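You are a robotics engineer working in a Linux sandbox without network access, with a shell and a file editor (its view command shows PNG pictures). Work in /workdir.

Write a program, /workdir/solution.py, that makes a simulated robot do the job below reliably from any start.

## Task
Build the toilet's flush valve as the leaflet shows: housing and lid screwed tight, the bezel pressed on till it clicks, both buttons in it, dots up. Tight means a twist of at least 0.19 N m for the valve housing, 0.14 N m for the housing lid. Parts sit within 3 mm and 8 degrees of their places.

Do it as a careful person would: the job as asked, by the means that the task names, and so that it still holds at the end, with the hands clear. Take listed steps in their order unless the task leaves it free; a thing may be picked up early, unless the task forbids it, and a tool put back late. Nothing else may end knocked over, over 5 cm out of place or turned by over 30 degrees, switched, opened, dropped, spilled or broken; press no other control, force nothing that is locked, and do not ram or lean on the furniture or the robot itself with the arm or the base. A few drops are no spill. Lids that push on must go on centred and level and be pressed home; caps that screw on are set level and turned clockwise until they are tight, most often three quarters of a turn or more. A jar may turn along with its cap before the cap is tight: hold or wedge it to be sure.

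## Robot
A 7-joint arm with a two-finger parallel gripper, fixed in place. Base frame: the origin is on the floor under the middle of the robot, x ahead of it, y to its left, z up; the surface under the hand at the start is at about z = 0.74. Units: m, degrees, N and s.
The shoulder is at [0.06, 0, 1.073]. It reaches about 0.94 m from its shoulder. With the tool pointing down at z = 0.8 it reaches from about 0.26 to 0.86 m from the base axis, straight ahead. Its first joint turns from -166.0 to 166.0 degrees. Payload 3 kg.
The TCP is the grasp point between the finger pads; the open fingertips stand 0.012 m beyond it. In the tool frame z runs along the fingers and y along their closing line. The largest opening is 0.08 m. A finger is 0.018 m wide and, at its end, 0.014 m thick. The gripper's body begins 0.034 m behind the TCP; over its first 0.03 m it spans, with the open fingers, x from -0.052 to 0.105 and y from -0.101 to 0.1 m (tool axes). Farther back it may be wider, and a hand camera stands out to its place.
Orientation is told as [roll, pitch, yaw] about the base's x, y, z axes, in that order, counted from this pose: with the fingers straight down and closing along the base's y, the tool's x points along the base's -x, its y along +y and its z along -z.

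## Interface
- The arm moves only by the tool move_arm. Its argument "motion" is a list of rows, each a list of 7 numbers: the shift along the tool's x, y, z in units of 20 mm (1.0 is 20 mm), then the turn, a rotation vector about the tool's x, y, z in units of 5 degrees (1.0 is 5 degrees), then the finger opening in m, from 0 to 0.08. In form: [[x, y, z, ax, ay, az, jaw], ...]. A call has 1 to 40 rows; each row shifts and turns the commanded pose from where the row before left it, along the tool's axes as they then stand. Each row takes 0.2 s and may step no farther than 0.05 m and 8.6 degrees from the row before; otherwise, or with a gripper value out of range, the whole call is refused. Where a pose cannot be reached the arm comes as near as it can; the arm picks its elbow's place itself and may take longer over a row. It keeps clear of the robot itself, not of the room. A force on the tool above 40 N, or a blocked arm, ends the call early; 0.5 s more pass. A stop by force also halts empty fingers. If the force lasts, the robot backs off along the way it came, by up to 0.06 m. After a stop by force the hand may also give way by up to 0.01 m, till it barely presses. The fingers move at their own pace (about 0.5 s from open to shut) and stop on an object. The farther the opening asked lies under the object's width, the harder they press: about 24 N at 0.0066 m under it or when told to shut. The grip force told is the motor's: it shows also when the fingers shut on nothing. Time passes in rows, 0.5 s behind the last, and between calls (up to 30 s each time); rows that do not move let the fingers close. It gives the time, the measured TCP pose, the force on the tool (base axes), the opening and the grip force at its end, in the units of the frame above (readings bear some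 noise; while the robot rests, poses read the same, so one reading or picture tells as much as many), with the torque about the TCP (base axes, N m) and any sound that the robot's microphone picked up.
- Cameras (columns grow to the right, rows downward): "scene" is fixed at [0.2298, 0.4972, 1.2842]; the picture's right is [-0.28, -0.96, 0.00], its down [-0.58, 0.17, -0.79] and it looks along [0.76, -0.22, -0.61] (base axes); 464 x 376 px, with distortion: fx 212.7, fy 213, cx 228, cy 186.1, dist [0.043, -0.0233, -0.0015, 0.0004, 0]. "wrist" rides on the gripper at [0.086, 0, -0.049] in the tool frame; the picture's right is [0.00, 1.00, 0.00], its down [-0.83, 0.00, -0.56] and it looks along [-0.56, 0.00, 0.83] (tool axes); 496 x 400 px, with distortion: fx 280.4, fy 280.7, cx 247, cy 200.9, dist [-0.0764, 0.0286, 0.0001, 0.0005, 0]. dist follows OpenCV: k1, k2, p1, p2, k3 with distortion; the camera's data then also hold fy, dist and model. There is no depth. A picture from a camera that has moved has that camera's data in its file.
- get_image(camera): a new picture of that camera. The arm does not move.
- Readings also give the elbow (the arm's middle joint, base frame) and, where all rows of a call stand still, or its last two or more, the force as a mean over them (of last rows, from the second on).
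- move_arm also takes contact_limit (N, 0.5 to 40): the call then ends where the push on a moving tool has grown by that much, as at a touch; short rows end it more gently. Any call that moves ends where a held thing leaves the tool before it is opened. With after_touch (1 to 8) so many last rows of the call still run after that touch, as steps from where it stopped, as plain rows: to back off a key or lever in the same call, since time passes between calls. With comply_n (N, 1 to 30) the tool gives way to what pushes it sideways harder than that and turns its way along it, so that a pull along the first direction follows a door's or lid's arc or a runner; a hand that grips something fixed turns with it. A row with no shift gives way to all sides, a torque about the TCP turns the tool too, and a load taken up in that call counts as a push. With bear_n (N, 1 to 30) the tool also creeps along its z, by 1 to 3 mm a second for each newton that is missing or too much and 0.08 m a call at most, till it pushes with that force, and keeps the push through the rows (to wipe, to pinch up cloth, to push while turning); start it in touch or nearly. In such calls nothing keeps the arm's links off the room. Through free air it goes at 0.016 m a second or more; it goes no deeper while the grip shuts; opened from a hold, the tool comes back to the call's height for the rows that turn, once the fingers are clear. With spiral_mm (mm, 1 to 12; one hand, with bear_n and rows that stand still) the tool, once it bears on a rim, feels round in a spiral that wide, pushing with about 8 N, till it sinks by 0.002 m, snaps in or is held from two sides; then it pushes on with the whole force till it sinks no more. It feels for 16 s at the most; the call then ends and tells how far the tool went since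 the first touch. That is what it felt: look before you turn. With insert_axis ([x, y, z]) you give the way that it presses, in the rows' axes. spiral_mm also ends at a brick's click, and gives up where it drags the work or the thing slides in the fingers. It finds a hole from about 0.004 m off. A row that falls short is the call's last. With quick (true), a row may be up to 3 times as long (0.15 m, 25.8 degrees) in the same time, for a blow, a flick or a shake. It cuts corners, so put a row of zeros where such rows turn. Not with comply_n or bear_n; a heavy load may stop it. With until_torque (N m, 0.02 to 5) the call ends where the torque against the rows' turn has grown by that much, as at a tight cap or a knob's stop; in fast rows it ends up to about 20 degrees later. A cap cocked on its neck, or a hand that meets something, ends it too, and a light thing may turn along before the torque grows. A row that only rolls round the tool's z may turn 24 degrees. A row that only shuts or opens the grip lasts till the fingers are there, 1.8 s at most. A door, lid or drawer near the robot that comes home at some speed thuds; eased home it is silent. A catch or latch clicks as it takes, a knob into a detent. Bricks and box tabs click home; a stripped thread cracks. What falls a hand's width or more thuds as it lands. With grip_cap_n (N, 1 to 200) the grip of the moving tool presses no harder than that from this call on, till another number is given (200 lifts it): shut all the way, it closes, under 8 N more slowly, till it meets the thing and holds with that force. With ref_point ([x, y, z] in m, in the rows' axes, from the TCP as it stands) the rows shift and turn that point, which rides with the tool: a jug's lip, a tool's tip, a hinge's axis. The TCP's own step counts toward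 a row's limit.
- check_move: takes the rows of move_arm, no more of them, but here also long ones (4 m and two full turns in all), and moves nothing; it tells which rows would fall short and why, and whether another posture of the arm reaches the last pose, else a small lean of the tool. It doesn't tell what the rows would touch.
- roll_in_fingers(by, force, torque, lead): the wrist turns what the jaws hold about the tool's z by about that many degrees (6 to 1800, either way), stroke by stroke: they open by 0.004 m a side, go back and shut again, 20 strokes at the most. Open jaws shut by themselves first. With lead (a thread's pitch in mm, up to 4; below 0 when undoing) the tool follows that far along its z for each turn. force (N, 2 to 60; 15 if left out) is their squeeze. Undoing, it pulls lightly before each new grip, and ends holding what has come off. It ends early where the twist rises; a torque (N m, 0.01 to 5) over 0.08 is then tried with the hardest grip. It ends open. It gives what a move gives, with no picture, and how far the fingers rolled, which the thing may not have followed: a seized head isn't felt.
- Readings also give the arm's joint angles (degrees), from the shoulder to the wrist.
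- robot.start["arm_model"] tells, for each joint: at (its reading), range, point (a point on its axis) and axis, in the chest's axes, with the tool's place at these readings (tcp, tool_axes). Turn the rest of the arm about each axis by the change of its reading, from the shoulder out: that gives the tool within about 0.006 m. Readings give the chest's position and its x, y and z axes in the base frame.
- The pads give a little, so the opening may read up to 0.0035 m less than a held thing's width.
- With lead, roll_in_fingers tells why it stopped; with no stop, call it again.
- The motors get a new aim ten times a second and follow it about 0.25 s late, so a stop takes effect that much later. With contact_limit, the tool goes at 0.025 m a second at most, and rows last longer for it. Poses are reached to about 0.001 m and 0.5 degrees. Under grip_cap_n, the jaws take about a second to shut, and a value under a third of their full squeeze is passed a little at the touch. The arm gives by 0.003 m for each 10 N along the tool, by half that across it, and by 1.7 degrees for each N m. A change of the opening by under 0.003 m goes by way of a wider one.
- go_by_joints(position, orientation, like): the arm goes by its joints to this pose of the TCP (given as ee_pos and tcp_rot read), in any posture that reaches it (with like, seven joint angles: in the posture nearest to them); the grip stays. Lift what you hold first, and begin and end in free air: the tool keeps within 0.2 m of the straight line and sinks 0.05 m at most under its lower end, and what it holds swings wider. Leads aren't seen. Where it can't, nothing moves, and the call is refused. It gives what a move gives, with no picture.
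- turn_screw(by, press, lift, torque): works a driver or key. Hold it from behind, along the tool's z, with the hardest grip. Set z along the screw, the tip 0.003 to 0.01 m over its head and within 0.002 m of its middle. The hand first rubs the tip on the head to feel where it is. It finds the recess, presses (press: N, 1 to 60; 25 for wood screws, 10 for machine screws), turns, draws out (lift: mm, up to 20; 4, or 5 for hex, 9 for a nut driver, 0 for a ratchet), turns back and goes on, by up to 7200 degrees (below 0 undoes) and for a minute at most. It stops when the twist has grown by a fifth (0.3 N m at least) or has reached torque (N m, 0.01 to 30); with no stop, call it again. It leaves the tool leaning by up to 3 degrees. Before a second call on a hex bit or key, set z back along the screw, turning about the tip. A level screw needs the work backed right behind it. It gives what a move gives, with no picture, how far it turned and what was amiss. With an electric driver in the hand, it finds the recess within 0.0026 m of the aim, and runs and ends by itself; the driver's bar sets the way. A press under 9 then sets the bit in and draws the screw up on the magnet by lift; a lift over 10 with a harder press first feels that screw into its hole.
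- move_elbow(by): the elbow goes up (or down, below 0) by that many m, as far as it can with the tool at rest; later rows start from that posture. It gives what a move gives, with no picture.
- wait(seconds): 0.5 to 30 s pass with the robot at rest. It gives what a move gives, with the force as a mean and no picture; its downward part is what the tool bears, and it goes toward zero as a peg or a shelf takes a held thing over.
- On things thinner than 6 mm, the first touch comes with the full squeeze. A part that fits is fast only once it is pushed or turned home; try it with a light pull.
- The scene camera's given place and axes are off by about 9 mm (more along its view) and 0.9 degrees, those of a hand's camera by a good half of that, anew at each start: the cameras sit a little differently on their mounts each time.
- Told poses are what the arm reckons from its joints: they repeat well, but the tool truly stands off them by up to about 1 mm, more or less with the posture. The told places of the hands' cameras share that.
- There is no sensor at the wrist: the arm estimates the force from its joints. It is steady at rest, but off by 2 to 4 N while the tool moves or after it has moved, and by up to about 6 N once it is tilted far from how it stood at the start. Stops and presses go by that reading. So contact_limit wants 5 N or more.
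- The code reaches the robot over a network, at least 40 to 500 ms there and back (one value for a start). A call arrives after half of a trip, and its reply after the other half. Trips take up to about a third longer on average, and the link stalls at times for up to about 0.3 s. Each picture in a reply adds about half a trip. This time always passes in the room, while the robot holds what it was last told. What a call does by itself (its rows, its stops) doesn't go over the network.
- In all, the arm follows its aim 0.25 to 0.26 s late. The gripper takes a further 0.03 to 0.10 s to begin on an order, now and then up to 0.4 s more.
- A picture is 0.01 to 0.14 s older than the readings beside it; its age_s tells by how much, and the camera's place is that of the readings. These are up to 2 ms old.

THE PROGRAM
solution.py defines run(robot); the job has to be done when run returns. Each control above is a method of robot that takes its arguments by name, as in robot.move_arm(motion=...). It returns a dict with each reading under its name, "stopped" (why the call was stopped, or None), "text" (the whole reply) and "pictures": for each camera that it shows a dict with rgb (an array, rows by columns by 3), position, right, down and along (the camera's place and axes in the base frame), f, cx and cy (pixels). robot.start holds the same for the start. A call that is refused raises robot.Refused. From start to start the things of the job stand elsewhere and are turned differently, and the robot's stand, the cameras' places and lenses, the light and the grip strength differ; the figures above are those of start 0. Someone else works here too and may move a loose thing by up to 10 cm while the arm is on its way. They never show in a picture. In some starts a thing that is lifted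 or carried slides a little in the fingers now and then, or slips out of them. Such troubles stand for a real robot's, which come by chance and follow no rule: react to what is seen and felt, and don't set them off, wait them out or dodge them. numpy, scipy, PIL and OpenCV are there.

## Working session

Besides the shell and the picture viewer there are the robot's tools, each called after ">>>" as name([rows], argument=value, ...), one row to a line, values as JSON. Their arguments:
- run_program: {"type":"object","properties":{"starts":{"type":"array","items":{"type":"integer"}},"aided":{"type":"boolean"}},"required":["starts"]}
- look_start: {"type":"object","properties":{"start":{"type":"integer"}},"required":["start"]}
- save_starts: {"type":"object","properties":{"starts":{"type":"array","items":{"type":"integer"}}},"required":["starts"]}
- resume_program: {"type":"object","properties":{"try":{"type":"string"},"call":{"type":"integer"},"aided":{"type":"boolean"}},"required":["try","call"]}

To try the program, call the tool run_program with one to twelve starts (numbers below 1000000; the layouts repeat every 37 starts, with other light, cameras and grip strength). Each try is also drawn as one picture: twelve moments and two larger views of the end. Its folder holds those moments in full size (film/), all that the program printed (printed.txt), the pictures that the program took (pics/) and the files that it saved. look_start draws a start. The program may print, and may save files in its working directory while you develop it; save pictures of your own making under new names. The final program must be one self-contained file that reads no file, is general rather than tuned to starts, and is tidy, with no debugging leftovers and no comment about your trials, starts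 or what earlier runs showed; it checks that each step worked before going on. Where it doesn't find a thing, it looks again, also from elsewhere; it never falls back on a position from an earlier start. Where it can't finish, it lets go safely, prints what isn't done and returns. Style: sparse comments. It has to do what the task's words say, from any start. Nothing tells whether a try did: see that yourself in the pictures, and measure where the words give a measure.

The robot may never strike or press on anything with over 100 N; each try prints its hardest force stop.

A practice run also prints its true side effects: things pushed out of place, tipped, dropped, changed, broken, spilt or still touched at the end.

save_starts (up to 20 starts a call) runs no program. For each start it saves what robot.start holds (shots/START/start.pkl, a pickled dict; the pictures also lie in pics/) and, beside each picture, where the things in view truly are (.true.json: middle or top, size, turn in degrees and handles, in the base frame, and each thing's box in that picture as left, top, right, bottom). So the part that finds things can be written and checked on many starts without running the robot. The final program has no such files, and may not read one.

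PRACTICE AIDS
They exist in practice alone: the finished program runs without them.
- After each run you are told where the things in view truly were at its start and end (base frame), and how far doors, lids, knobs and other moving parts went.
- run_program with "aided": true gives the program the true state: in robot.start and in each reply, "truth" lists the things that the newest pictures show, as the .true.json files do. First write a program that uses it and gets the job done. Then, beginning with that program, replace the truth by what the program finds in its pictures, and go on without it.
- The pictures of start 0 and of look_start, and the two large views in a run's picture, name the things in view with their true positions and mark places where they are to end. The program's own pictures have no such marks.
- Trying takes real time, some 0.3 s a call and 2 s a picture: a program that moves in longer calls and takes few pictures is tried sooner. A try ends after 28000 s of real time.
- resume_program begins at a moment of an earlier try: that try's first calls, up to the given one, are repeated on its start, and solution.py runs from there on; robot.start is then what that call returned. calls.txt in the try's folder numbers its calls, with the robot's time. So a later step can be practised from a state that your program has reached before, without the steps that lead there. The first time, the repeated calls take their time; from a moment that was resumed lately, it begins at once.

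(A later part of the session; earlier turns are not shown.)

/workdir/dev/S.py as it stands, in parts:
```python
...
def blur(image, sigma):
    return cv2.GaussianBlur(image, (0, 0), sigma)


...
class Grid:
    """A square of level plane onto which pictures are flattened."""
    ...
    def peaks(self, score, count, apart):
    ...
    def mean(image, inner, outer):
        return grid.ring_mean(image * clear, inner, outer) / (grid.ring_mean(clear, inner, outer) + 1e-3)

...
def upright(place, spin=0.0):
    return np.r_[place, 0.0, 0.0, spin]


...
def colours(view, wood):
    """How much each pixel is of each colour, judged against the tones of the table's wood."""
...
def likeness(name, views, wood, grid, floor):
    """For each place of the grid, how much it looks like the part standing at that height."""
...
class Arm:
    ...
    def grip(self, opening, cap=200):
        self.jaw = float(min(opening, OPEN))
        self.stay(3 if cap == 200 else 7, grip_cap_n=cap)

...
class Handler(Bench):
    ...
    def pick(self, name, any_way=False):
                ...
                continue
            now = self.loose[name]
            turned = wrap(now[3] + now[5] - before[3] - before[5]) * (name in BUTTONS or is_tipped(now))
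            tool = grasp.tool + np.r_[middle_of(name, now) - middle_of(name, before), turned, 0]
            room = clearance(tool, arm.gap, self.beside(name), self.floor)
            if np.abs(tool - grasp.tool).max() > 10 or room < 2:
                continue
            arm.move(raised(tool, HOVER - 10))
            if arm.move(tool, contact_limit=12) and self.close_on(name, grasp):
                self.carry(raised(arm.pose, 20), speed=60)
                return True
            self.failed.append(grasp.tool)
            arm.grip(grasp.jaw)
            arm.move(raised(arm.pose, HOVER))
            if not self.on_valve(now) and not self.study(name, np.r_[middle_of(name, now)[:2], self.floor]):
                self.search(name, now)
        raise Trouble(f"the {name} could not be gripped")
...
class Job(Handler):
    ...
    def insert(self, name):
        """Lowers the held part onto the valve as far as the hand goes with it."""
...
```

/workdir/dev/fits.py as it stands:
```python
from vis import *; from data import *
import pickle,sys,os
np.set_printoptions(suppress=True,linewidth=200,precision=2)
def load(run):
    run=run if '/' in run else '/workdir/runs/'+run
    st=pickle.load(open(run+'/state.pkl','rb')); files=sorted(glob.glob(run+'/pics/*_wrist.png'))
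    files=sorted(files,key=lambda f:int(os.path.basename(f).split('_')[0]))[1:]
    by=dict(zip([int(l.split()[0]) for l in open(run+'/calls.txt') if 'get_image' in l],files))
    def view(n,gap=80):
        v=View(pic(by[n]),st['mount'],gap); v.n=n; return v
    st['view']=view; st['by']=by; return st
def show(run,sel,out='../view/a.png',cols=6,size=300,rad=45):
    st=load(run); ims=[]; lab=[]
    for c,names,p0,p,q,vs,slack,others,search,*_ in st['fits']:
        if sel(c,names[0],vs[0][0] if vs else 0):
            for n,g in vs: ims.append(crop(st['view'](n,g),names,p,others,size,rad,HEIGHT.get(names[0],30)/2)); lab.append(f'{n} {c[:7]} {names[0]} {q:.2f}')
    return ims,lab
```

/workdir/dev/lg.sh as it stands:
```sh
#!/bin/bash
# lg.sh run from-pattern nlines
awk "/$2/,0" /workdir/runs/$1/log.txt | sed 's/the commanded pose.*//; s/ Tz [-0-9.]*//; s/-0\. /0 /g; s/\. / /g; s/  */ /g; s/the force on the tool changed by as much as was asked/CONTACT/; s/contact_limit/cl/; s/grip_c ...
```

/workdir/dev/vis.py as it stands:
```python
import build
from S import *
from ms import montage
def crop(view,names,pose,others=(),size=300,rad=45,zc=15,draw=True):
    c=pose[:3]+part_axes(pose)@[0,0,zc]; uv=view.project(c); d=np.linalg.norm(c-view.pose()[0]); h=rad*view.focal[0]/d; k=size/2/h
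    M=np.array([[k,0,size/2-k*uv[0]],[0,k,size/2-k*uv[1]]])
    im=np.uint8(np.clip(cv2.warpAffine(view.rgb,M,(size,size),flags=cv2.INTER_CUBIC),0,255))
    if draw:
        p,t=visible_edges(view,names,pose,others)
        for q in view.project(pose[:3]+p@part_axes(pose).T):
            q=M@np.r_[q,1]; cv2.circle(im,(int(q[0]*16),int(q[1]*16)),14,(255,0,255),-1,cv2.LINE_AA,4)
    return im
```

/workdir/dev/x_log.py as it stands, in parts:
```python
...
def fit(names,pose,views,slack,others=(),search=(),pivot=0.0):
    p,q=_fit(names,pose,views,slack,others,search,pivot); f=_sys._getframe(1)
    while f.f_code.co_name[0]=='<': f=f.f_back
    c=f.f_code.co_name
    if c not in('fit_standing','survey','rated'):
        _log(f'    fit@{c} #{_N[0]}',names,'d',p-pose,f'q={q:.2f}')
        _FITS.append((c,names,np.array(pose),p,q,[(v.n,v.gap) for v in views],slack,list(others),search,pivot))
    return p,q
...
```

```bash
cd /workdir; sed -n '17p;258,266p;284,293p;312,319p;449,458p;477,492p;594,612p' runs/027_start53/log.txt | sed 's/the commanded pose.*//; s/ Tz [-0-9.]*//; s/-0\. /0 /g; s/\. / /g; s/  */ /g; s/contact_limit/cl/; s/grip_cap_n/cap/' | cut -c1-200; grep -h "base \[" runs/02[4-7]*/log.txt | awk '{gsub(/\[/," "); print $4}' | sort -n | tr '\n' ' '
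```

```text
 noticed washer[710.2 32.1 0 ] tube[705.6 329.3 0 ] blue[822.4 353.9 0 ] green[824.1 177.8 0 ] lid[ 679.3 -139.8 0 ] bezel[551.5 332.2 204.8] small[668.1 396.8 280.1] large[819.1 12.2 160.3]
> add housing 
> tidy_up 
> put_on housing 
 grasp 0 [ 679 -140 753 17 0.] True [ 0 0 -17.]
 grasp 0 [552 332 770 64 0.] True [ 0 0 141.]
 grasp 0 [670 390 768 101 0.] True [ 0 0 180.]
 grasp 0 [826 10 768 160 0.] True [0 0 0.]
> pick housing 
> search housing 
 made out q=0.28 [830 248 785.] [ 0 0 -0.]
 studied housing True (array([830.3, 247.6, 785.5]), array([ 0., 0., -0.])) truth []
> pick housing {'any_way': True}
 grasp 3 [830 248 819 48 -15.] True [ 0 0 -48.]
 #221 t=384 stay {'cap': 200} [771.6 228.9 898.6] [0 -5 18.] F [-1 -1 -1.] gap 71.6 0.1 
 #222 t=386 mv6 [830.3 246.6 884.6] [ 0 -15 48.] F [-2 0 1.] gap 71.6 0.1 
 #223 t=387 stay [830.2 246.5 884.3] [ 0 -15 48.] F [-2 0 1.] gap 71.6 0.0 
 noticed
 fit@see_again #224 ['housing'] d [-0.93 -0.34 0 0 0 0 ] q=0.24
> search housing 
 studied housing True (array([830.1, 247.5, 785.5]), array([ 0., 0., -0.])) truth []
 grasp 4 [830 248 819 63 -15.] True [ 0 0 -63.]
 #238 t=436 stay {'cap': 200} [771.2 228 898.1] [0 -5 18.] F [0 0 2.] gap 71.6 0.0 
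 #239 t=439 mv8 [830.3 246.7 884.1] [ 0 -15 63.] F [-1 -1 1.] gap 71.6 0.1 
 #240 t=440 stay [830.1 246.7 884.2] [ 0 -15 63.] F [-2 0 1.] gap 71.6 0.0 
 noticed
 fit@see_again #241 ['housing'] d [-0.68 -0.08 0 0 0 0 ] q=0.21
> search housing 
> pick housing 
> pick housing {'any_way': True}
 grasp 6 [830 248 819 48 -32.] True [ 0 0 -48.]
 #322 t=700 stay {'cap': 200} [770.6 228.5 899.5] [0 -5 18.] F [2 0 0.] gap 71.6 0.1 
 #323 t=703 mv8 [829.9 247.1 884.4] [ 0 -32 48.] F [-2 0 0.] gap 71.6 0.1 
 #324 t=704 move_elbow {'by': 0.3} [829.5 247 883.4] [ 0 -32 48.] F [-1 0 1.] gap 71.6 0.0 out of reach, approached as far as the arm can: row 1 | 
 #325 t=705 stay [829.6 246.8 883.5] [ 0 -32 48.] F [-1 0 1.] gap 71.6 0.0 
 noticed
 fit@see_again #326 ['housing'] d [ 0.27 0.02 0 0 0 0 ] q=0.17
> search housing 
 studied housing True (array([830.1, 247.7, 785.5]), array([0., 0., 0.])) truth []
 grasp 6 [830 248 819 133 15.] True [ 0 0 -133.]
 #340 t=751 stay {'cap': 200} [771.4 229.2 898.4] [ 0 -5 18.] F [ 0 -1 -0.] gap 71.6 0.1 
 #341 t=755 mv17 [830.1 246.6 885 ] [ 0 15 133.] F [-1 1 1.] gap 71.6 0.2 
 #342 t=756 stay [829.9 246.6 884.5] [ 0 15 133.] F [0 1 1.] gap 71.6 0.0 
 noticed housing[829 247.3 0 ]
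 #344 t=758 mv1 [828.3 246.3 874.7] [ 0 15 133.] F [-1 0 0.] gap 71.6 0.1 
 #345 t=760 mv2 {'cl': 12} [828.2 246.3 818.8] [ 0 15 133.] F [ 1 -1 1.] gap 71.6 0.1 
 #346 t=761 stay [828.3 246.2 819 ] [ 0 15 133.] F [ 1 -1 1.] gap 71.6 0.0 
 fit@close_on #347 ['housing'] d [-0.04 -0.53 0 0 0 0 ] q=0.16
 #348 t=763 mv1 {'cl': 12} [828.3 246.2 819 ] [ 0 15 133.] F [ 1 -1 1.] gap 71.6 0.0 
 #349 t=764 stay {'cap': 200} [828.2 246.1 818.8] [ 0 15 133.] F [ 1 -1 0.] gap 55.4 24.8 
 #350 t=765 stay [828.2 246.1 818.8] [ 0 15 133.] F [ 1 -1 0.] gap 55.4 25.3 
 fit@close_on #351 ['housing'] d [-0.33 -0.11 0.15 0 0 0 ] q=0.13
 fit@close_on #351 ['housing'] d [-0.1 -0.92 0.73 0 0 0 ] q=0.22
 #352 t=766 mv2 [828.3 246.1 839.7] [ 0 15 133.] F [ 1 -2 -0.] gap 55.4 25.1 
> pick lid 
 grasp 0 [ 680 -139 753 17 0.] True [ 0 0 -17.]
 #427 t=896 stay {'cap': 200} [701.5 199.5 900 ] [ 0 0 8.] F [ 1 0 1.] gap 74.9 0.0 
 #428 t=899 mv11 [ 678.3 -141.7 819.1] [0 0 17.] F [ 1 0 -0.] gap 74.9 0.1 
 #429 t=900 stay [ 678.7 -140.7 818.8] [0 0 17.] F [ 1 0 -1.] gap 74.9 0.1 
 noticed lid[ 679 -140.4 0 ]
 #431 t=902 mv1 [ 678.4 -141.4 808.1] [0 0 18.] F [-1 0 -0.] gap 74.9 0.1 
 #432 t=905 mv2 {'cl': 12} [ 677.8 -141.1 753.1] [0 0 18.] F [0 1 0.] gap 74.9 0.0 | stopped in row 2: the force on the tool passed its limit at 40 N (the readings are from after the stop); 
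 #433 t=907 stay {'cap': 200} [ 677.7 -141 753.1] [0 0 18.] F [1 1 0.] gap 74.9 0.1 
 #434 t=908 mv2 [ 677.9 -140.5 818.1] [ 0 0 18.] F [ 1 2 -0.] gap 74.9 0.2 
> study lid 
 #435 t=912 mv19 [692.8 -81.4 899.3] [ 0 -5 -103.] F [0 0 0.] gap 74.9 0.0 
 #436 t=913 stay [692.9 -81.4 899.3] [ 0 -5 -103.] F [0 0 0.] gap 74.9 0.1 
 #438 t=917 mv14 [ 618.4 -126.7 898.7] [ 0 -5 -13.] F [ 0 0 -0.] gap 74.9 0.0 
 #439 t=918 stay [ 618.5 -126.7 898.7] [ 0 -5 -13.] F [ 0 0 -0.] gap 74.9 0.1 
 #441 t=922 mv14 [ 665.2 -202 898.7] [ 0 -5 78.] F [-1 -1 -0.] gap 74.9 0.1 
 #442 t=923 stay [ 665.2 -201.7 898.8] [ 0 -5 77.] F [-1 -1 -0.] gap 74.9 0.1 
 #444 t=927 mv14 [ 738.7 -154.5 898.6] [ 0 -5 167.] F [-2 -2 -1.] gap 74.9 0.0 
 #445 t=928 stay [ 738.6 -154.6 898.7] [ 0 -5 167.] F [-2 -2 -1.] gap 74.9 0.0 
739.44 739.46 739.68 739.81 739.97 740.01 740.24 740.27 740.31 740.38 740.38 740.4 740.47 740.48 740.5 740.51 740.54 740.55 740.59 740.63 740.67 740.73 740.74 740.75 740.81 740.82 740.85 740.89 740.91 740.91 740.94 740.97 740.97 741.02 741.04 741.07 741.08 741.33 741.36 741.47 741.58 742.42 
```

```bash
cd /workdir/dev; cat > /tmp/v.py <<'E'
import sys; sys.path.insert(0,'/workdir/dev')
from fits import *
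st=load('027_start53'); ims=[]
pose=upright(np.array([830,247.6,st['floor']]))
for n in (224,326,343):
    v=st['view'](n,72)
    g=Grid(pose,130,2.0); print(n,g.peaks(likeness('housing',[v],st['wood'],g,st['floor']),2,25), fit(['housing'],pose,[v],(3,3,0,0,0,0))[1])
    ims.append(np.uint8(v.rgb[...,::-1]))
v=st['view'](224,72); c=colours(v,st['wood']); print(st['wood'])
ims[2]=np.uint8(255*np.dstack([c['grey'],c['white'],c['wood']]))
cv2.imwrite('/workdir/view/a.png',np.hstack(ims))
E
python3 /tmp/v.py
```

```text
224 [(0.5789828896522522, array([828. , 247.6])), (0.41195884346961975, array([934. , 211.6]))] 0.2477558899854268
326 [(0.6531612873077393, array([830. , 247.6])), (0.5207603573799133, array([926. , 209.6]))] 0.17294189918473427
343 [(0.7957984805107117, array([830. , 247.6])), (0.45809248089790344, array([920. , 285.6]))] 0.26169344361514524
[5.   0.41 0.03]
```

View /workdir/view/a.png

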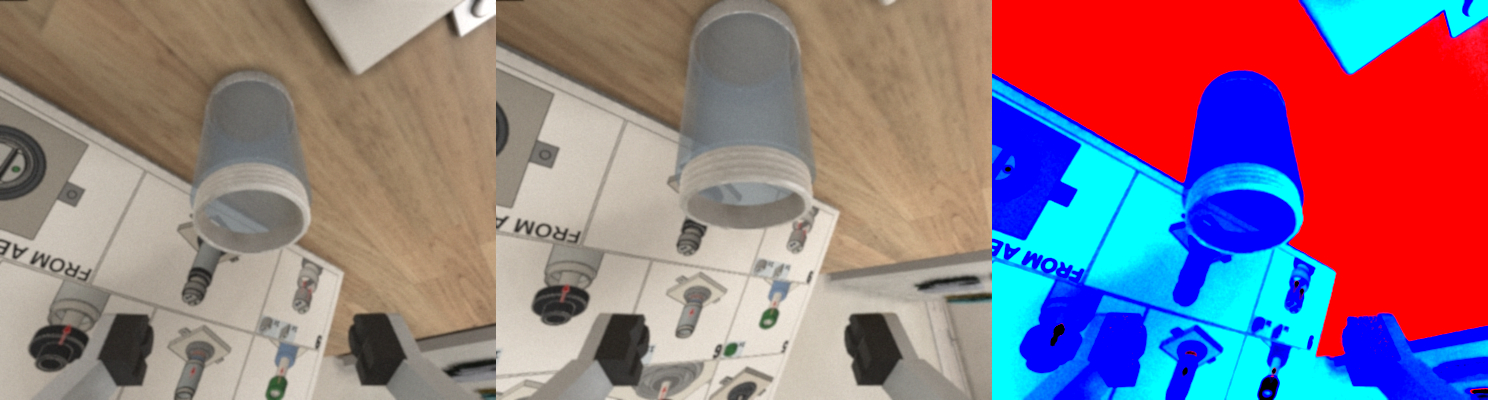

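```bash
cd /workdir/dev; cat > q1.py <<'E'
from fits import *
from collections import defaultdict
def soft(rgb):
    g=rgb.mean(2)[:280]
    def top(s):
        b=blur(g,s); return np.percentile(np.hypot(*np.gradient(b)),99.5)
    return top(0.6)/top(2.0)
rows=[]
for run in sorted(glob.glob('/workdir/runs/02[1247]_*')):
    try: st=load(run)
    except Exception as e: continue
    by=list(st['by']); s=np.median([soft(st['view'](n).rgb) for n in by[1:14]])
    Q=defaultdict(lambda:defaultdict(float))
    for c,names,p0,p,q,vs,*_ in st['fits']:
        c={'slid':'look_at_hold'}.get(c,c)
        if c in('close_on','look_at_hold','inspect','line_up') and vs: Q[c,names[0]][vs[0][0]]=max(Q[c,names[0]][vs[0][0]],q)
    m={k:np.median(list(v.values())) for k,v in Q.items()}
    rows.append((s,run[-11:],m))
rows.sort(key=lambda r:r[0])
keys=[('close_on','housing'),('close_on','small'),('close_on','lid'),('look_at_hold','housing'),('look_at_hold','lid'),('look_at_hold','small'),('look_at_hold','large'),('inspect','washer'),('inspect','tube'),('inspect','housing'),('inspect','lid'),('inspect','bezel'),('inspect','small'),('inspect','large'),('line_up','base')]
print(' '*17,*[(a[:1]+b[:2]).ljust(3) for a,b in keys])
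for s,r,m in rows[:12]+rows[24:27]+rows[-4:]: print(f'{s:.2f}',r.ljust(12),*[f'{100*m.get(k,0):3.0f}' for k in keys])
print('min'.ljust(17),*[f'{100*min(m.get(k,9) for _,_,m in rows):3.0f}' for k in keys])
E
python3 q1.py
```

```text
                  cho csm cli lho lli lsm lla iwa itu iho ili ibe ism ila lba
1.57 027_start53   21  34  42  29  55  45  54  55  42  38  46  44  41  44  36
1.67 022_start32   22  40  49  28  47  46  54  50  48  38  43  43  35  51  38
1.68 024_start32   21  40  47  25  47  46  60  59  51  45  44  44  37  47  39
1.69 024_start38   23  42  43  24  44  55  57  56  52  46  42  42  42  49  40
1.74 022_start26   24  47  39  30  41  50  61  67  57  48  45  48  47  53  41
1.74 027_start48   24  48  42  29  39   0   0  61  51  46  46  47  20   0  41
1.76 027_start45   27  40  47  25  44  47  53  48  48  40  32  36  48  47  41
1.76 021_start19   27  41  51  30  57  46  51  65  54  50  39  49  45  53  41
1.78 022_start33   25  57  50  29  51  46  50  59  53  43  45  49  46  50  40
1.79 021_start20   27  37  45  27  46  46  57  62  56  46  44  43  55  49  42
1.79 022_start35    0   0   0   0   0   0   0  61  62   0   0   0   0   0  45
1.81 024_start35   29   0   0  34   0   0   0  64  54  42   0   0   0   0  42
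1.92 024_start12   31  44  50  36  62  54  65  56  55  48  50  37  34  50  42
1.95 024_start60   30  52  59  35  62  57  68  64  61  48  49  57  63  64  45
1.95 021_start13   32  59  45  34  55  49  63  70  70  45  40  52  61  41  44
2.08 021_start24    0   0   0   0   0   0   0   0   0   0   0   0   0   0   0
2.09 027_start52   34  49  51  36  49  56  61  62  52  53  48  53  66  54  48
2.16 027_start40   37  56  53  36  58  59  66  73  69  56  57  61  32  69  47
2.18 027_start43   35  42  63  35  57  53  61  62  58  52  47  51  62  58  44
min                21  34  39  24  39  45  50  24  42  30  32  36  20  37  36
```

```bash
cd /workdir/dev; cat > q2.py <<'E'
from fits import *
def soft(g,pc,a=0.6,b=2.0):
    def top(s):
        return np.percentile(np.hypot(*np.gradient(blur(g,s))),pc)
    return top(a)/top(b)
for run in '027_start53 022_start32 027_start45 024_start12 027_start40 027_start43'.split():
    st=load(run); by=list(st['by'])[::3]; G=[st['view'](n).rgb.mean(2) for n in by]
    print(run,*[np.percentile([soft(g,pc) for g in G],[2,25,50,75,98]) for pc in (99.5,99.9)])
E
python3 q2.py
```

```text
027_start53 [1.42 1.56 1.63 1.7  1.74] [1.59 1.66 1.71 1.77 1.8 ]
022_start32 [1.48 1.64 1.68 1.72 1.78] [1.66 1.75 1.77 1.8  1.83]
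027_start45 [1.52 1.73 1.77 1.81 1.89] [1.67 1.79 1.86 1.89 1.96]
024_start12 [1.53 1.9  1.96 2.05 2.12] [1.88 2.01 2.12 2.17 2.35]
027_start40 [1.69 2.14 2.2  2.25 2.4 ] [2.17 2.36 2.4  2.49 2.66]
027_start43 [1.77 2.01 2.14 2.23 2.36] [2.03 2.28 2.36 2.47 2.54]
```

```bash
cd /workdir/dev; ./lg.sh 027_start51 "> pick tube" 14 150 | tail -9; ./lg.sh 027_start51 "#139 " 24 150 | grep -v slid; cat > /tmp/v.py <<'E'
import sys; sys.path.insert(0,'/workdir/dev')
from fits import *
st=load('027_start51'); ims=[]
for n in (103,107,110,137):
    if n in st['by']: ims.append(np.uint8(st['view'](n).rgb[40:,100:400,::-1]))
print(list(st['by'])[20:40])
cv2.imwrite('/workdir/view/a.png',np.hstack(ims))
E
python3 /tmp/v.py
```

```text
 #96 t=158 mv1 [733.7 -83.2 868.3] [0 0 23.] F [ 1 0 2.] gap 36.7 0.0 
 #97 t=161 mv2 {'cl': 12} [733.7 -82.6 813.1] [0 0 23.] F [0 1 1.] gap 36.7 0.0 
 fit@close_on #99 ['tube'] d [-0.57 -0.28 0 0 0 0 ] q=0.45
 #100 t=163 mv1 {'cl': 12} [732.7 -83.4 813 ] [ 0 0 23.] F [0 1 1.] gap 36.7 0.0 
 #101 t=164 stay {'cap': 200} [733.1 -83.4 813.1] [ 0 0 23.] F [0 1 1.] gap 20.5 28.5 
 fit@close_on #103 ['tube'] d [ 0.2 0.11 -0.11 0 0 0 ] q=0.47
 fit@close_on #103 ['tube'] d [ 0.2 0.11 -0.11 0 0 0 ] q=0.47
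 #104 t=166 mv2 [733.2 -83.1 833.4] [0 0 23.] F [-1 0 1.] gap 19.6 28.9 
> insert tube 
[74, 78, 81, 88, 91, 95, 99, 103, 107, 110, 116, 119, 122, 128, 131, 137, 140, 149, 152, 155]
```

View /workdir/view/a.png

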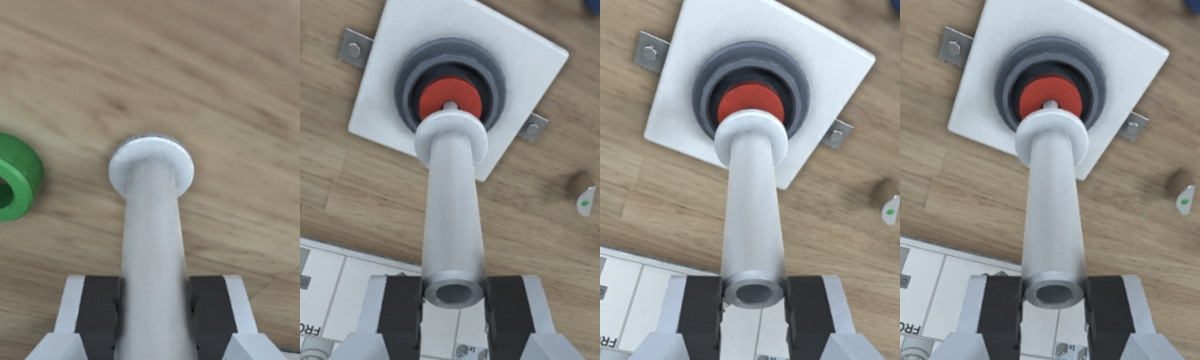

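```bash
cd /workdir; wc -l src/*.py; cat src/a_head.py src/b_view.py src/d_shapes.py
```

```text
   78 src/a_head.py
  106 src/b_view.py
   63 src/c_calib.py
  190 src/d_shapes.py
   97 src/e_fit.py
  166 src/f_find.py
  105 src/g_arm.py
  154 src/h_plan.py
  241 src/i_bench.py
  285 src/j_job.py
  147 src/k_run.py
 1632 total
"""Builds the toilet's flush valve on its base plate, as the leaflet shows.

Lengths are in mm and angles in degrees. A tool pose is [x, y, z, yaw, tilt],
the tilt being a turn about the line along which the fingers close.
"""
from collections import namedtuple
from contextlib import suppress
from itertools import islice, product
from operator import itemgetter

import cv2
import numpy as np
from scipy.optimize import least_squares
from scipy.spatial.transform import Rotation

TABLE = 740.0
SHOULDER = np.array([60.0, 0.0, 1073.0])
UPPER_ARM, FOREARM, ELBOW_CRANK = 326.6, 392.8, 0.215
WRIST_BACK, WRIST_ASIDE = 207.0, 88.0
YAW_RANGE = (-112.0, 202.0)
CAMERA_AT = np.array([86.1, 0.0, -49.2])
CAMERA_AXES = np.array([[0, 1, 0], [-0.8269, 0, -0.5623], [-0.5623, 0, 0.8269]]).T
OPEN = 80.0
UP = np.array([0.0, 0.0, 1.0])
first_of, second_of = itemgetter(0), itemgetter(1)


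class Trouble(Exception):
    """A step did not work out."""


class Lost(Trouble):
    """A part is nowhere to be seen."""


def turn(axis, degrees):
    c, s = np.cos(np.radians(degrees)), np.sin(np.radians(degrees))
    return np.array({"x": [[1, 0, 0], [0, c, -s], [0, s, c]],
                     "y": [[c, 0, s], [0, 1, 0], [-s, 0, c]],
                     "z": [[c, -s, 0], [s, c, 0], [0, 0, 1]]}[axis])


def tool_axes(yaw, tilt):
    return turn("z", yaw) @ turn("y", tilt) @ np.diag([-1.0, 1.0, -1.0])


def unit(v):
    return v / (np.linalg.norm(v, axis=-1, keepdims=True) + 1e-12)


def wrap(degrees):
    return (degrees + 180.0) % 360.0 - 180.0


def heading(v):
    return np.degrees(np.arctan2(v[1], v[0]))


def towards(degrees):
    return turn("z", degrees)[:, 0]


def azimuth(point):
    return heading(point[:2] - SHOULDER[:2])


def polar(radius, degrees):
    return np.r_[SHOULDER[:2], TABLE] + radius * towards(degrees)


def blur(image, sigma):
    return cv2.GaussianBlur(image, (0, 0), sigma)


def sample(image, uv):
    flat = uv.reshape(-1, uv.shape[-2], 2).astype(np.float32)
    got = cv2.remap(image, flat, None, cv2.INTER_LINEAR)
    return got.reshape(uv.shape[:-1] + image.shape[2:])


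class View:
    """One picture; mount is the shared correction to the told camera pose."""

    def __init__(self, picture, mount=None, gap=None):
        self.rgb = picture["rgb"].astype(np.float32)
        self.mount = np.zeros(6) if mount is None else mount
        self.told_at = 1000 * np.array(picture["position"], float)
        self.told_axes = np.array([picture[k] for k in ("right", "down", "along")], float).T
        self.focal = np.array([picture["f"], picture.get("fy", picture["f"])])
        self.centre = np.array([picture["cx"], picture["cy"]])
        self.dist = np.array(picture.get("dist", np.zeros(5)), float)
        self.tool = Rotation.from_matrix(self.told_axes @ CAMERA_AXES.T).as_matrix()
        self.tcp = self.told_at - self.tool @ CAMERA_AT
        self.gap = gap
        self.frame = np.zeros(self.rgb.shape[:2], np.float32)
        self.frame[4:-3, 3:-3] = 1
        self.clear = self.clear_of_fingers(3.0)
        self.unexplained = np.ones_like(self.frame)
        self.smooth = blur(self.rgb, 0.6)
        log = np.log(self.smooth + 6)
        self.tones = np.dstack([log.mean(2), log[..., 0] - log[..., 2],
                                log[..., 1] - (log[..., 0] + log[..., 2]) / 2])

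    def pose(self, mount=None):
        mount = self.mount if mount is None else mount
        return (self.told_at + self.told_axes @ mount[:3],
                self.told_axes @ Rotation.from_rotvec(np.radians(mount[3:6])).as_matrix())

    def project(self, points):
        eye, axes = self.pose()
        seen = (points - eye) @ axes
        depth = np.maximum(seen[..., 2], 1.0)
        x, y = seen[..., 0] / depth, seen[..., 1] / depth
        k1, k2, p1, p2, k3 = self.dist
        r = np.minimum(x * x + y * y, 2.5)
        gain = 1 + r * (k1 + r * (k2 + r * k3))
        bent = [x * gain + 2 * p1 * x * y + p2 * (r + 2 * x * x),
                y * gain + 2 * p2 * x * y + p1 * (r + 2 * y * y)]
        return np.clip(np.stack(bent, -1) * self.focal + self.centre, -9999, 9999)

    def clear_of_fingers(self, margin):
        mask = self.frame.copy()
        outline = [(-1, 13), (15, 13), (32, -36), (5, -36), (-1, -9)]
        for side in (-1, 1) if self.gap is not None else ():
            corners = [(x, side * (self.gap / 2 + y + margin * np.sign(y - 6)), z + margin * np.sign(z))
                       for x in (-10 - margin, 10 + margin) for y, z in outline]
            uv = self.project(self.tcp + np.array(corners) @ self.tool.T)
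            cv2.fillConvexPoly(mask, cv2.convexHull(np.int32(uv)), 0)
        return mask

    def covered(self, points):
        mask = cv2.fillConvexPoly(np.zeros_like(self.frame), cv2.convexHull(np.int32(self.project(points))), 1)
        return cv2.dilate(mask, np.ones((5, 5)))


class Grid:
    """A square of level plane onto which pictures are flattened."""

    def __init__(self, middle, half, step):
        line = np.arange(-half, half + step / 2, step)
        self.xy = np.stack(np.meshgrid(middle[0] + line, middle[1] + line), -1)
        self.step = step

    def within(self, middle, radius):
        return np.linalg.norm(self.xy - middle[:2], axis=-1) < radius

    def pixels(self, view, z):
        size = len(self.xy)
        sparse = cv2.resize(self.xy, (size // 4, size // 4))
        return cv2.resize(view.project(np.dstack([sparse, np.full(sparse.shape[:2], z)])), (size, size))

    def ring_mean(self, image, inner, outer):
        n = int(outer / self.step + 1)
        radius = np.hypot(*np.mgrid[-n:n + 1, -n:n + 1]) * self.step
        kernel = np.clip((outer - radius) / self.step + 0.5, 0, 1)
        if inner > 0:
            kernel -= np.clip((inner - radius) / self.step + 0.5, 0, 1)
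        return cv2.filter2D(image, -1, np.float32(kernel / kernel.sum()))

    def peaks(self, score, count, apart):
        score, found = score.copy(), []
        for _ in range(count):
            index = np.unravel_index(score.argmax(), score.shape)
            found.append((float(score[index]), self.xy[index]))
            score[self.within(self.xy[index], apart)] = -np.inf
        return found


def base_candidates(view):
    """Places that look like a dark disc on a pale plate amid wood."""
    grid = Grid(SHOULDER, 900, 4.0)
    uv = grid.pixels(view, TABLE + 16)
    light, warmth, _ = np.moveaxis(sample(view.tones, uv), -1, 0)
    clear = sample(view.clear, uv)

    def mean(image, inner, outer):
        return grid.ring_mean(image * clear, inner, outer) / (grid.ring_mean(clear, inner, outer) + 1e-3)

    plate = mean(light, 48, 62)
    uneven = np.sqrt(np.maximum(mean(light * light, 48, 62) - plate ** 2, 0))
    contrast = plate - mean(light, 12, 38) - uneven
    wood = mean(warmth, 95, 125) - np.maximum(mean(warmth, 48, 62), mean(warmth, 12, 38))
    score = np.clip(contrast, 0, 1) * np.clip(wood / 0.2, 0, 1) * (grid.ring_mean(clear, 0, 62) > 0.8)
    return grid.peaks(score * (grid.within(SHOULDER, 850) & ~grid.within(SHOULDER, 300)), 2, 80)


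def part_axes(pose):
    return turn("z", pose[3]) @ turn("y", pose[4]) @ turn("z", pose[5])


def upright(place, spin=0.0):
    return np.r_[place, 0.0, 0.0, spin]


def placed(points, pose):
    return pose[:3] + points @ part_axes(pose).T


def circle(radius, count, middle=(0.0, 0.0)):
    angle = (np.arange(count) + 0.5) * 2 * np.pi / count
    return middle + radius * np.c_[np.cos(angle), np.sin(angle)]


def rectangle(x0, x1, y0, y1):
    return np.array([(x0, y0), (x1, y0), (x1, y1), (x0, y1)], float)


def outward(polygon):
    """Normals of a counter-clockwise polygon's sides."""
    return unit(np.roll(polygon, -1, 0) - polygon)[:, ::-1] * (1, -1)


def lifted(flat, z):
    return np.c_[flat, np.full(len(flat), z)]


class Turned:
    """A solid of revolution; the corners are (radius, height[, shows as a crease])."""

    def __init__(self, *corners):
        self.corners = np.array([corner[:2] for corner in corners], float)
        self.crease = [len(corner) > 2 for corner in corners]
        self.normals = outward(self.corners)
        self.mask = np.zeros((500, 250), np.uint8)
        cv2.fillPoly(self.mask, [np.int32(4 * self.corners) + (0, 4)], 1)
        self.mask = cv2.erode(self.mask, np.ones((3, 3)))

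    def inside(self, points):
        column = np.minimum(4 * np.hypot(points[..., 0], points[..., 1]) + 0.5, 249).astype(int)
        return self.mask[np.clip(4 * points[..., 2] + 4.5, 0, 499).astype(int), column] > 0

    def skin(self):
        sides = zip(self.corners, np.roll(self.corners, -1, 0), self.normals)
        rings = [ring for start, end, normal in sides if normal[0] > -0.5
                 for ring in np.linspace(start, end, int(np.linalg.norm(end - start) / 9) + 1, endpoint=False)]
        return np.concatenate([lifted(circle(radius, int(radius) + 2), z) for radius, z in rings])

    def edges(self, eye):
        for k, (radius, z) in enumerate(self.corners):
            if radius == 0:
                continue
            ring = circle(1, int(16 + 2 * radius))
            points = lifted(radius * ring, z)
            sight = np.c_[ring @ eye[:2] - radius, np.full(len(ring), eye[2] - z)]
            before, after = self.normals[k - 1], self.normals[k]
            faces = (sight @ np.c_[before, after] > 0).sum(1)
            convex = before[0] * after[1] > before[1] * after[0]
            shown = (faces == 1) & convex | (faces == 2) & self.crease[k]
            yield points[shown], lifted(ring[:, ::-1] * (-1, 1), 0)[shown]
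            top, span = self.corners[(k + 1) % len(self.corners), 1], np.hypot(*eye[:2])
            for side in (-1, 1) if after[0] > 0.999 and span > 1.3 * radius else ():
                graze = radius * towards(heading(eye) + side * np.degrees(np.arccos(radius / span)))
                heights = np.arange(z + 2, top - 1, 2.5)
                yield graze + np.outer(heights, UP), np.tile(UP, (len(heights), 1))


class Prism:
    """An upright convex prism with chamfered ends; without height, a mere outline."""

    def __init__(self, outline, bottom, top, spacing=1.5, chamfer=0.0):
        self.bottom, self.top, self.chamfer = bottom, top, chamfer
        self.outline, self.normals = outline, outward(outline)
        closed = np.r_[outline, outline[:1]]
        length = np.r_[0, np.cumsum(np.linalg.norm(np.diff(closed, axis=0), axis=1))]
        steps = np.arange(spacing / 2, length[-1], spacing)
        self.rim = np.c_[np.interp(steps, length, closed[:, 0]), np.interp(steps, length, closed[:, 1])]
        self.rim_normals = self.normals[np.searchsorted(length, steps) - 1]

    def inside(self, points):
        within = (points[..., 2] > self.bottom + 0.3) & (points[..., 2] < self.top - 0.3 - self.chamfer)
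        limits = (self.outline * self.normals).sum(1) - 0.3
        within[within] = (points[within][:, :2] @ self.normals.T < limits).all(1)
        return within

    def skin(self):
        rings = np.r_[self.rim[::3], self.rim[::6] / 2]
        return np.concatenate([lifted(rings, z) for z in np.linspace(self.bottom, self.top, 4)])

    def edges(self, eye):
        cut, tangents = self.chamfer, lifted(self.rim_normals[:, ::-1] * (-1, 1), 0)
        facing = ((eye[:2] - self.rim) * self.rim_normals).sum(1)
        upper, lower = facing > self.top - eye[2], facing > eye[2] - self.bottom
        rims = [(0, self.top - cut, upper), (cut, self.top, ~upper),
                (0, self.bottom + cut, (facing > 0) & ~lower), (cut, self.bottom, lower)]
        for inset, z, shown in rims if self.top > self.bottom else rims[:2]:
            yield lifted(self.rim - inset * self.rim_normals, z)[shown], tangents[shown]
        front = ((eye[:2] - self.outline) * self.normals).sum(1) > 0
        heights = np.arange(self.bottom + 2, self.top - 1, 1.2)
        for corner in self.outline[front != np.roll(front, 1)]:
            yield np.r_[corner, 0] + np.outer(heights, UP), np.tile(UP, (len(heights), 1))


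def sleeve(bore, radius, height, chamfer):
    return Turned((bore + chamfer, 0), (radius - chamfer, 0), (radius, chamfer), (radius, height - chamfer),
                  (radius - chamfer, height), (bore + chamfer, height), (bore, height - chamfer), (bore, chamfer))


def button(flat, half_width, dots):
    """A slice of the round button face, its origin midway between the dots."""
    side = np.sign(dots[0][0])
    arc = np.linspace(-1, 1, 17) * np.arcsin(half_width / 22.4)
    outline = side * np.r_[[(side * flat, -half_width)], 22.4 * np.c_[np.cos(arc), np.sin(arc)],
                           [(side * flat, half_width)]]
    middle = np.mean(dots, axis=0)
    marks = [Prism(circle(3.6, 24, dot - middle), 26, 26, 0.8) for dot in dots]
    return [Prism(outline - middle, 0, 26.2, chamfer=1.4)] + marks


SHAPES = {
    "base": [Turned((0, 11), (42, 11), (42, 16), (40, 16), (40, 21, 1), (34, 21), (34, 29.5, 1), (28.5, 29.5, 1),
                    (28.5, 20), (20, 20), (20, 30, 1), (15.75, 30, 1), (15.75, 20), (5, 20), (5, 83), (3.5, 85), (0, 85))],
    "plate": [Prism(rectangle(-65, 65, -65, 65), 0, 11.5, 5)]
             + [Prism(rectangle(-12.5, 12.5, y, y + 24), 2, 2, 3) for y in (-85, 61)],
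    "washer": [sleeve(5.5, 21.5, 8, 0.6)],
    "tube": [Turned((6, 0), (20, 0), (20, 4.4), (10.5, 4.4), (10.5, 86.5), (8.9, 88.2), (6, 88.2))],
    "blue": [sleeve(11, 21.5, 30, 1.5)],
    "green": [sleeve(11, 19.5, 20, 1.5)],
    "housing": [Turned((22.5, 0), (27.4, 0), (27.4, 12), (28, 12), (28, 80.4), (25.5, 80.4, 1), (25.5, 91.6, 1),
                       (22.5, 91.6, 1), (22.5, 80.3, 1))],
    "lid": [Turned((26, 0), (28.8, 0), (29.5, 0.7), (29.5, 14.6), (27.9, 16.2), (16, 16.2), (16, 32.7, 1),
                   (15, 33.7), (10, 33.7, 1), (10, 12), (26, 12))],
    "bezel": [Turned((16, 0), (20.6, 0), (20.6, 16), (27, 18), (27, 32.8, 1), (26, 33.8), (24.2, 33.8),
                     (23.2, 32.6, 1), (23.2, 18.3), (0, 18.3), (0, 14), (16, 14)),
              Prism(rectangle(-6.5, -3.6, -22.5, 22.5), 18.3, 31.5)],
    "small": button(-7.3, 18.5, [(-14.9, 0.0)]),
    "large": button(-2.7, 21.1, [(9.8, -5.5), (9.8, 5.5)]),
}
RADIUS = dict(washer=21.5, tube=20, blue=21.5, green=19.5, housing=28, lid=29.5, bezel=27, small=21, large=25)
HEIGHT = dict(washer=8, tube=88, blue=30, green=20, housing=92, lid=34, bezel=34, small=26, large=26)
# Along the bezel's x: a button's origin from the bezel's middle, and its flat ends from that origin.
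BUTTONS = dict(small=(-14.9, 4.9), large=(9.8, -7.4))
ORIENTED = ("bezel", *BUTTONS)
PLATE = 11.5
SKIN = {name: solids[0].skin() for name, solids in SHAPES.items()}
# The tilts at which each part may come to rest after a fall, and where along its axis it is then gripped.
TIPPED = dict(washer={90: 4}, tube={96.6: 73}, blue={90: 21}, green={90: 15}, housing={90: 80, 180: 12},
              lid={90: 12, 125: 12, 180: 10}, bezel={70: 26, 90: 26, 180: 24},
              small={90: 20, -90: 20, 180: 6}, large={90: 20, -90: 20, 180: 6})
# From how far off upright each part, let go, still comes to stand.
STEADY = dict(washer=45, tube=9, blue=27, green=30, housing=12, lid=42, bezel=22, small=11, large=20)


def nearest_rest(name, pose):
    return min((0, *TIPPED[name]), key=lambda tilt: abs(wrap(tilt - pose[4])))


def is_tipped(pose):
    return abs(wrap(pose[4])) > 6


def middle_of(name, pose):
    return placed(HEIGHT[name] / 2 * UP, pose)


def bottom_of(name, pose):
    return placed(SKIN[name], pose)[:, 2].min()


def resting(name, place, yaw, tilt, spin=0.0):
    """The pose of a part that touches the place's level with its middle over the place."""
    if tilt == 0:
        return upright(place, yaw + spin)
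    pose = np.r_[0.0, 0.0, 0.0, yaw, tilt, spin]
    pose[:3] = place - np.r_[middle_of(name, pose)[:2], bottom_of(name, pose)]
    return pose


def told_from(yaw, name, pose):
    """The pose nearest to the given one that tilts only along that yaw."""
    axes = turn("z", -yaw) @ part_axes(pose)
    tilt = np.degrees(np.arctan2(axes[0, 2], axes[2, 2]))
    told = np.r_[pose[:3], yaw, tilt, heading(turn("y", -tilt) @ axes[:, 0])]
    told[:3] += middle_of(name, pose) - middle_of(name, told)
    return told
```

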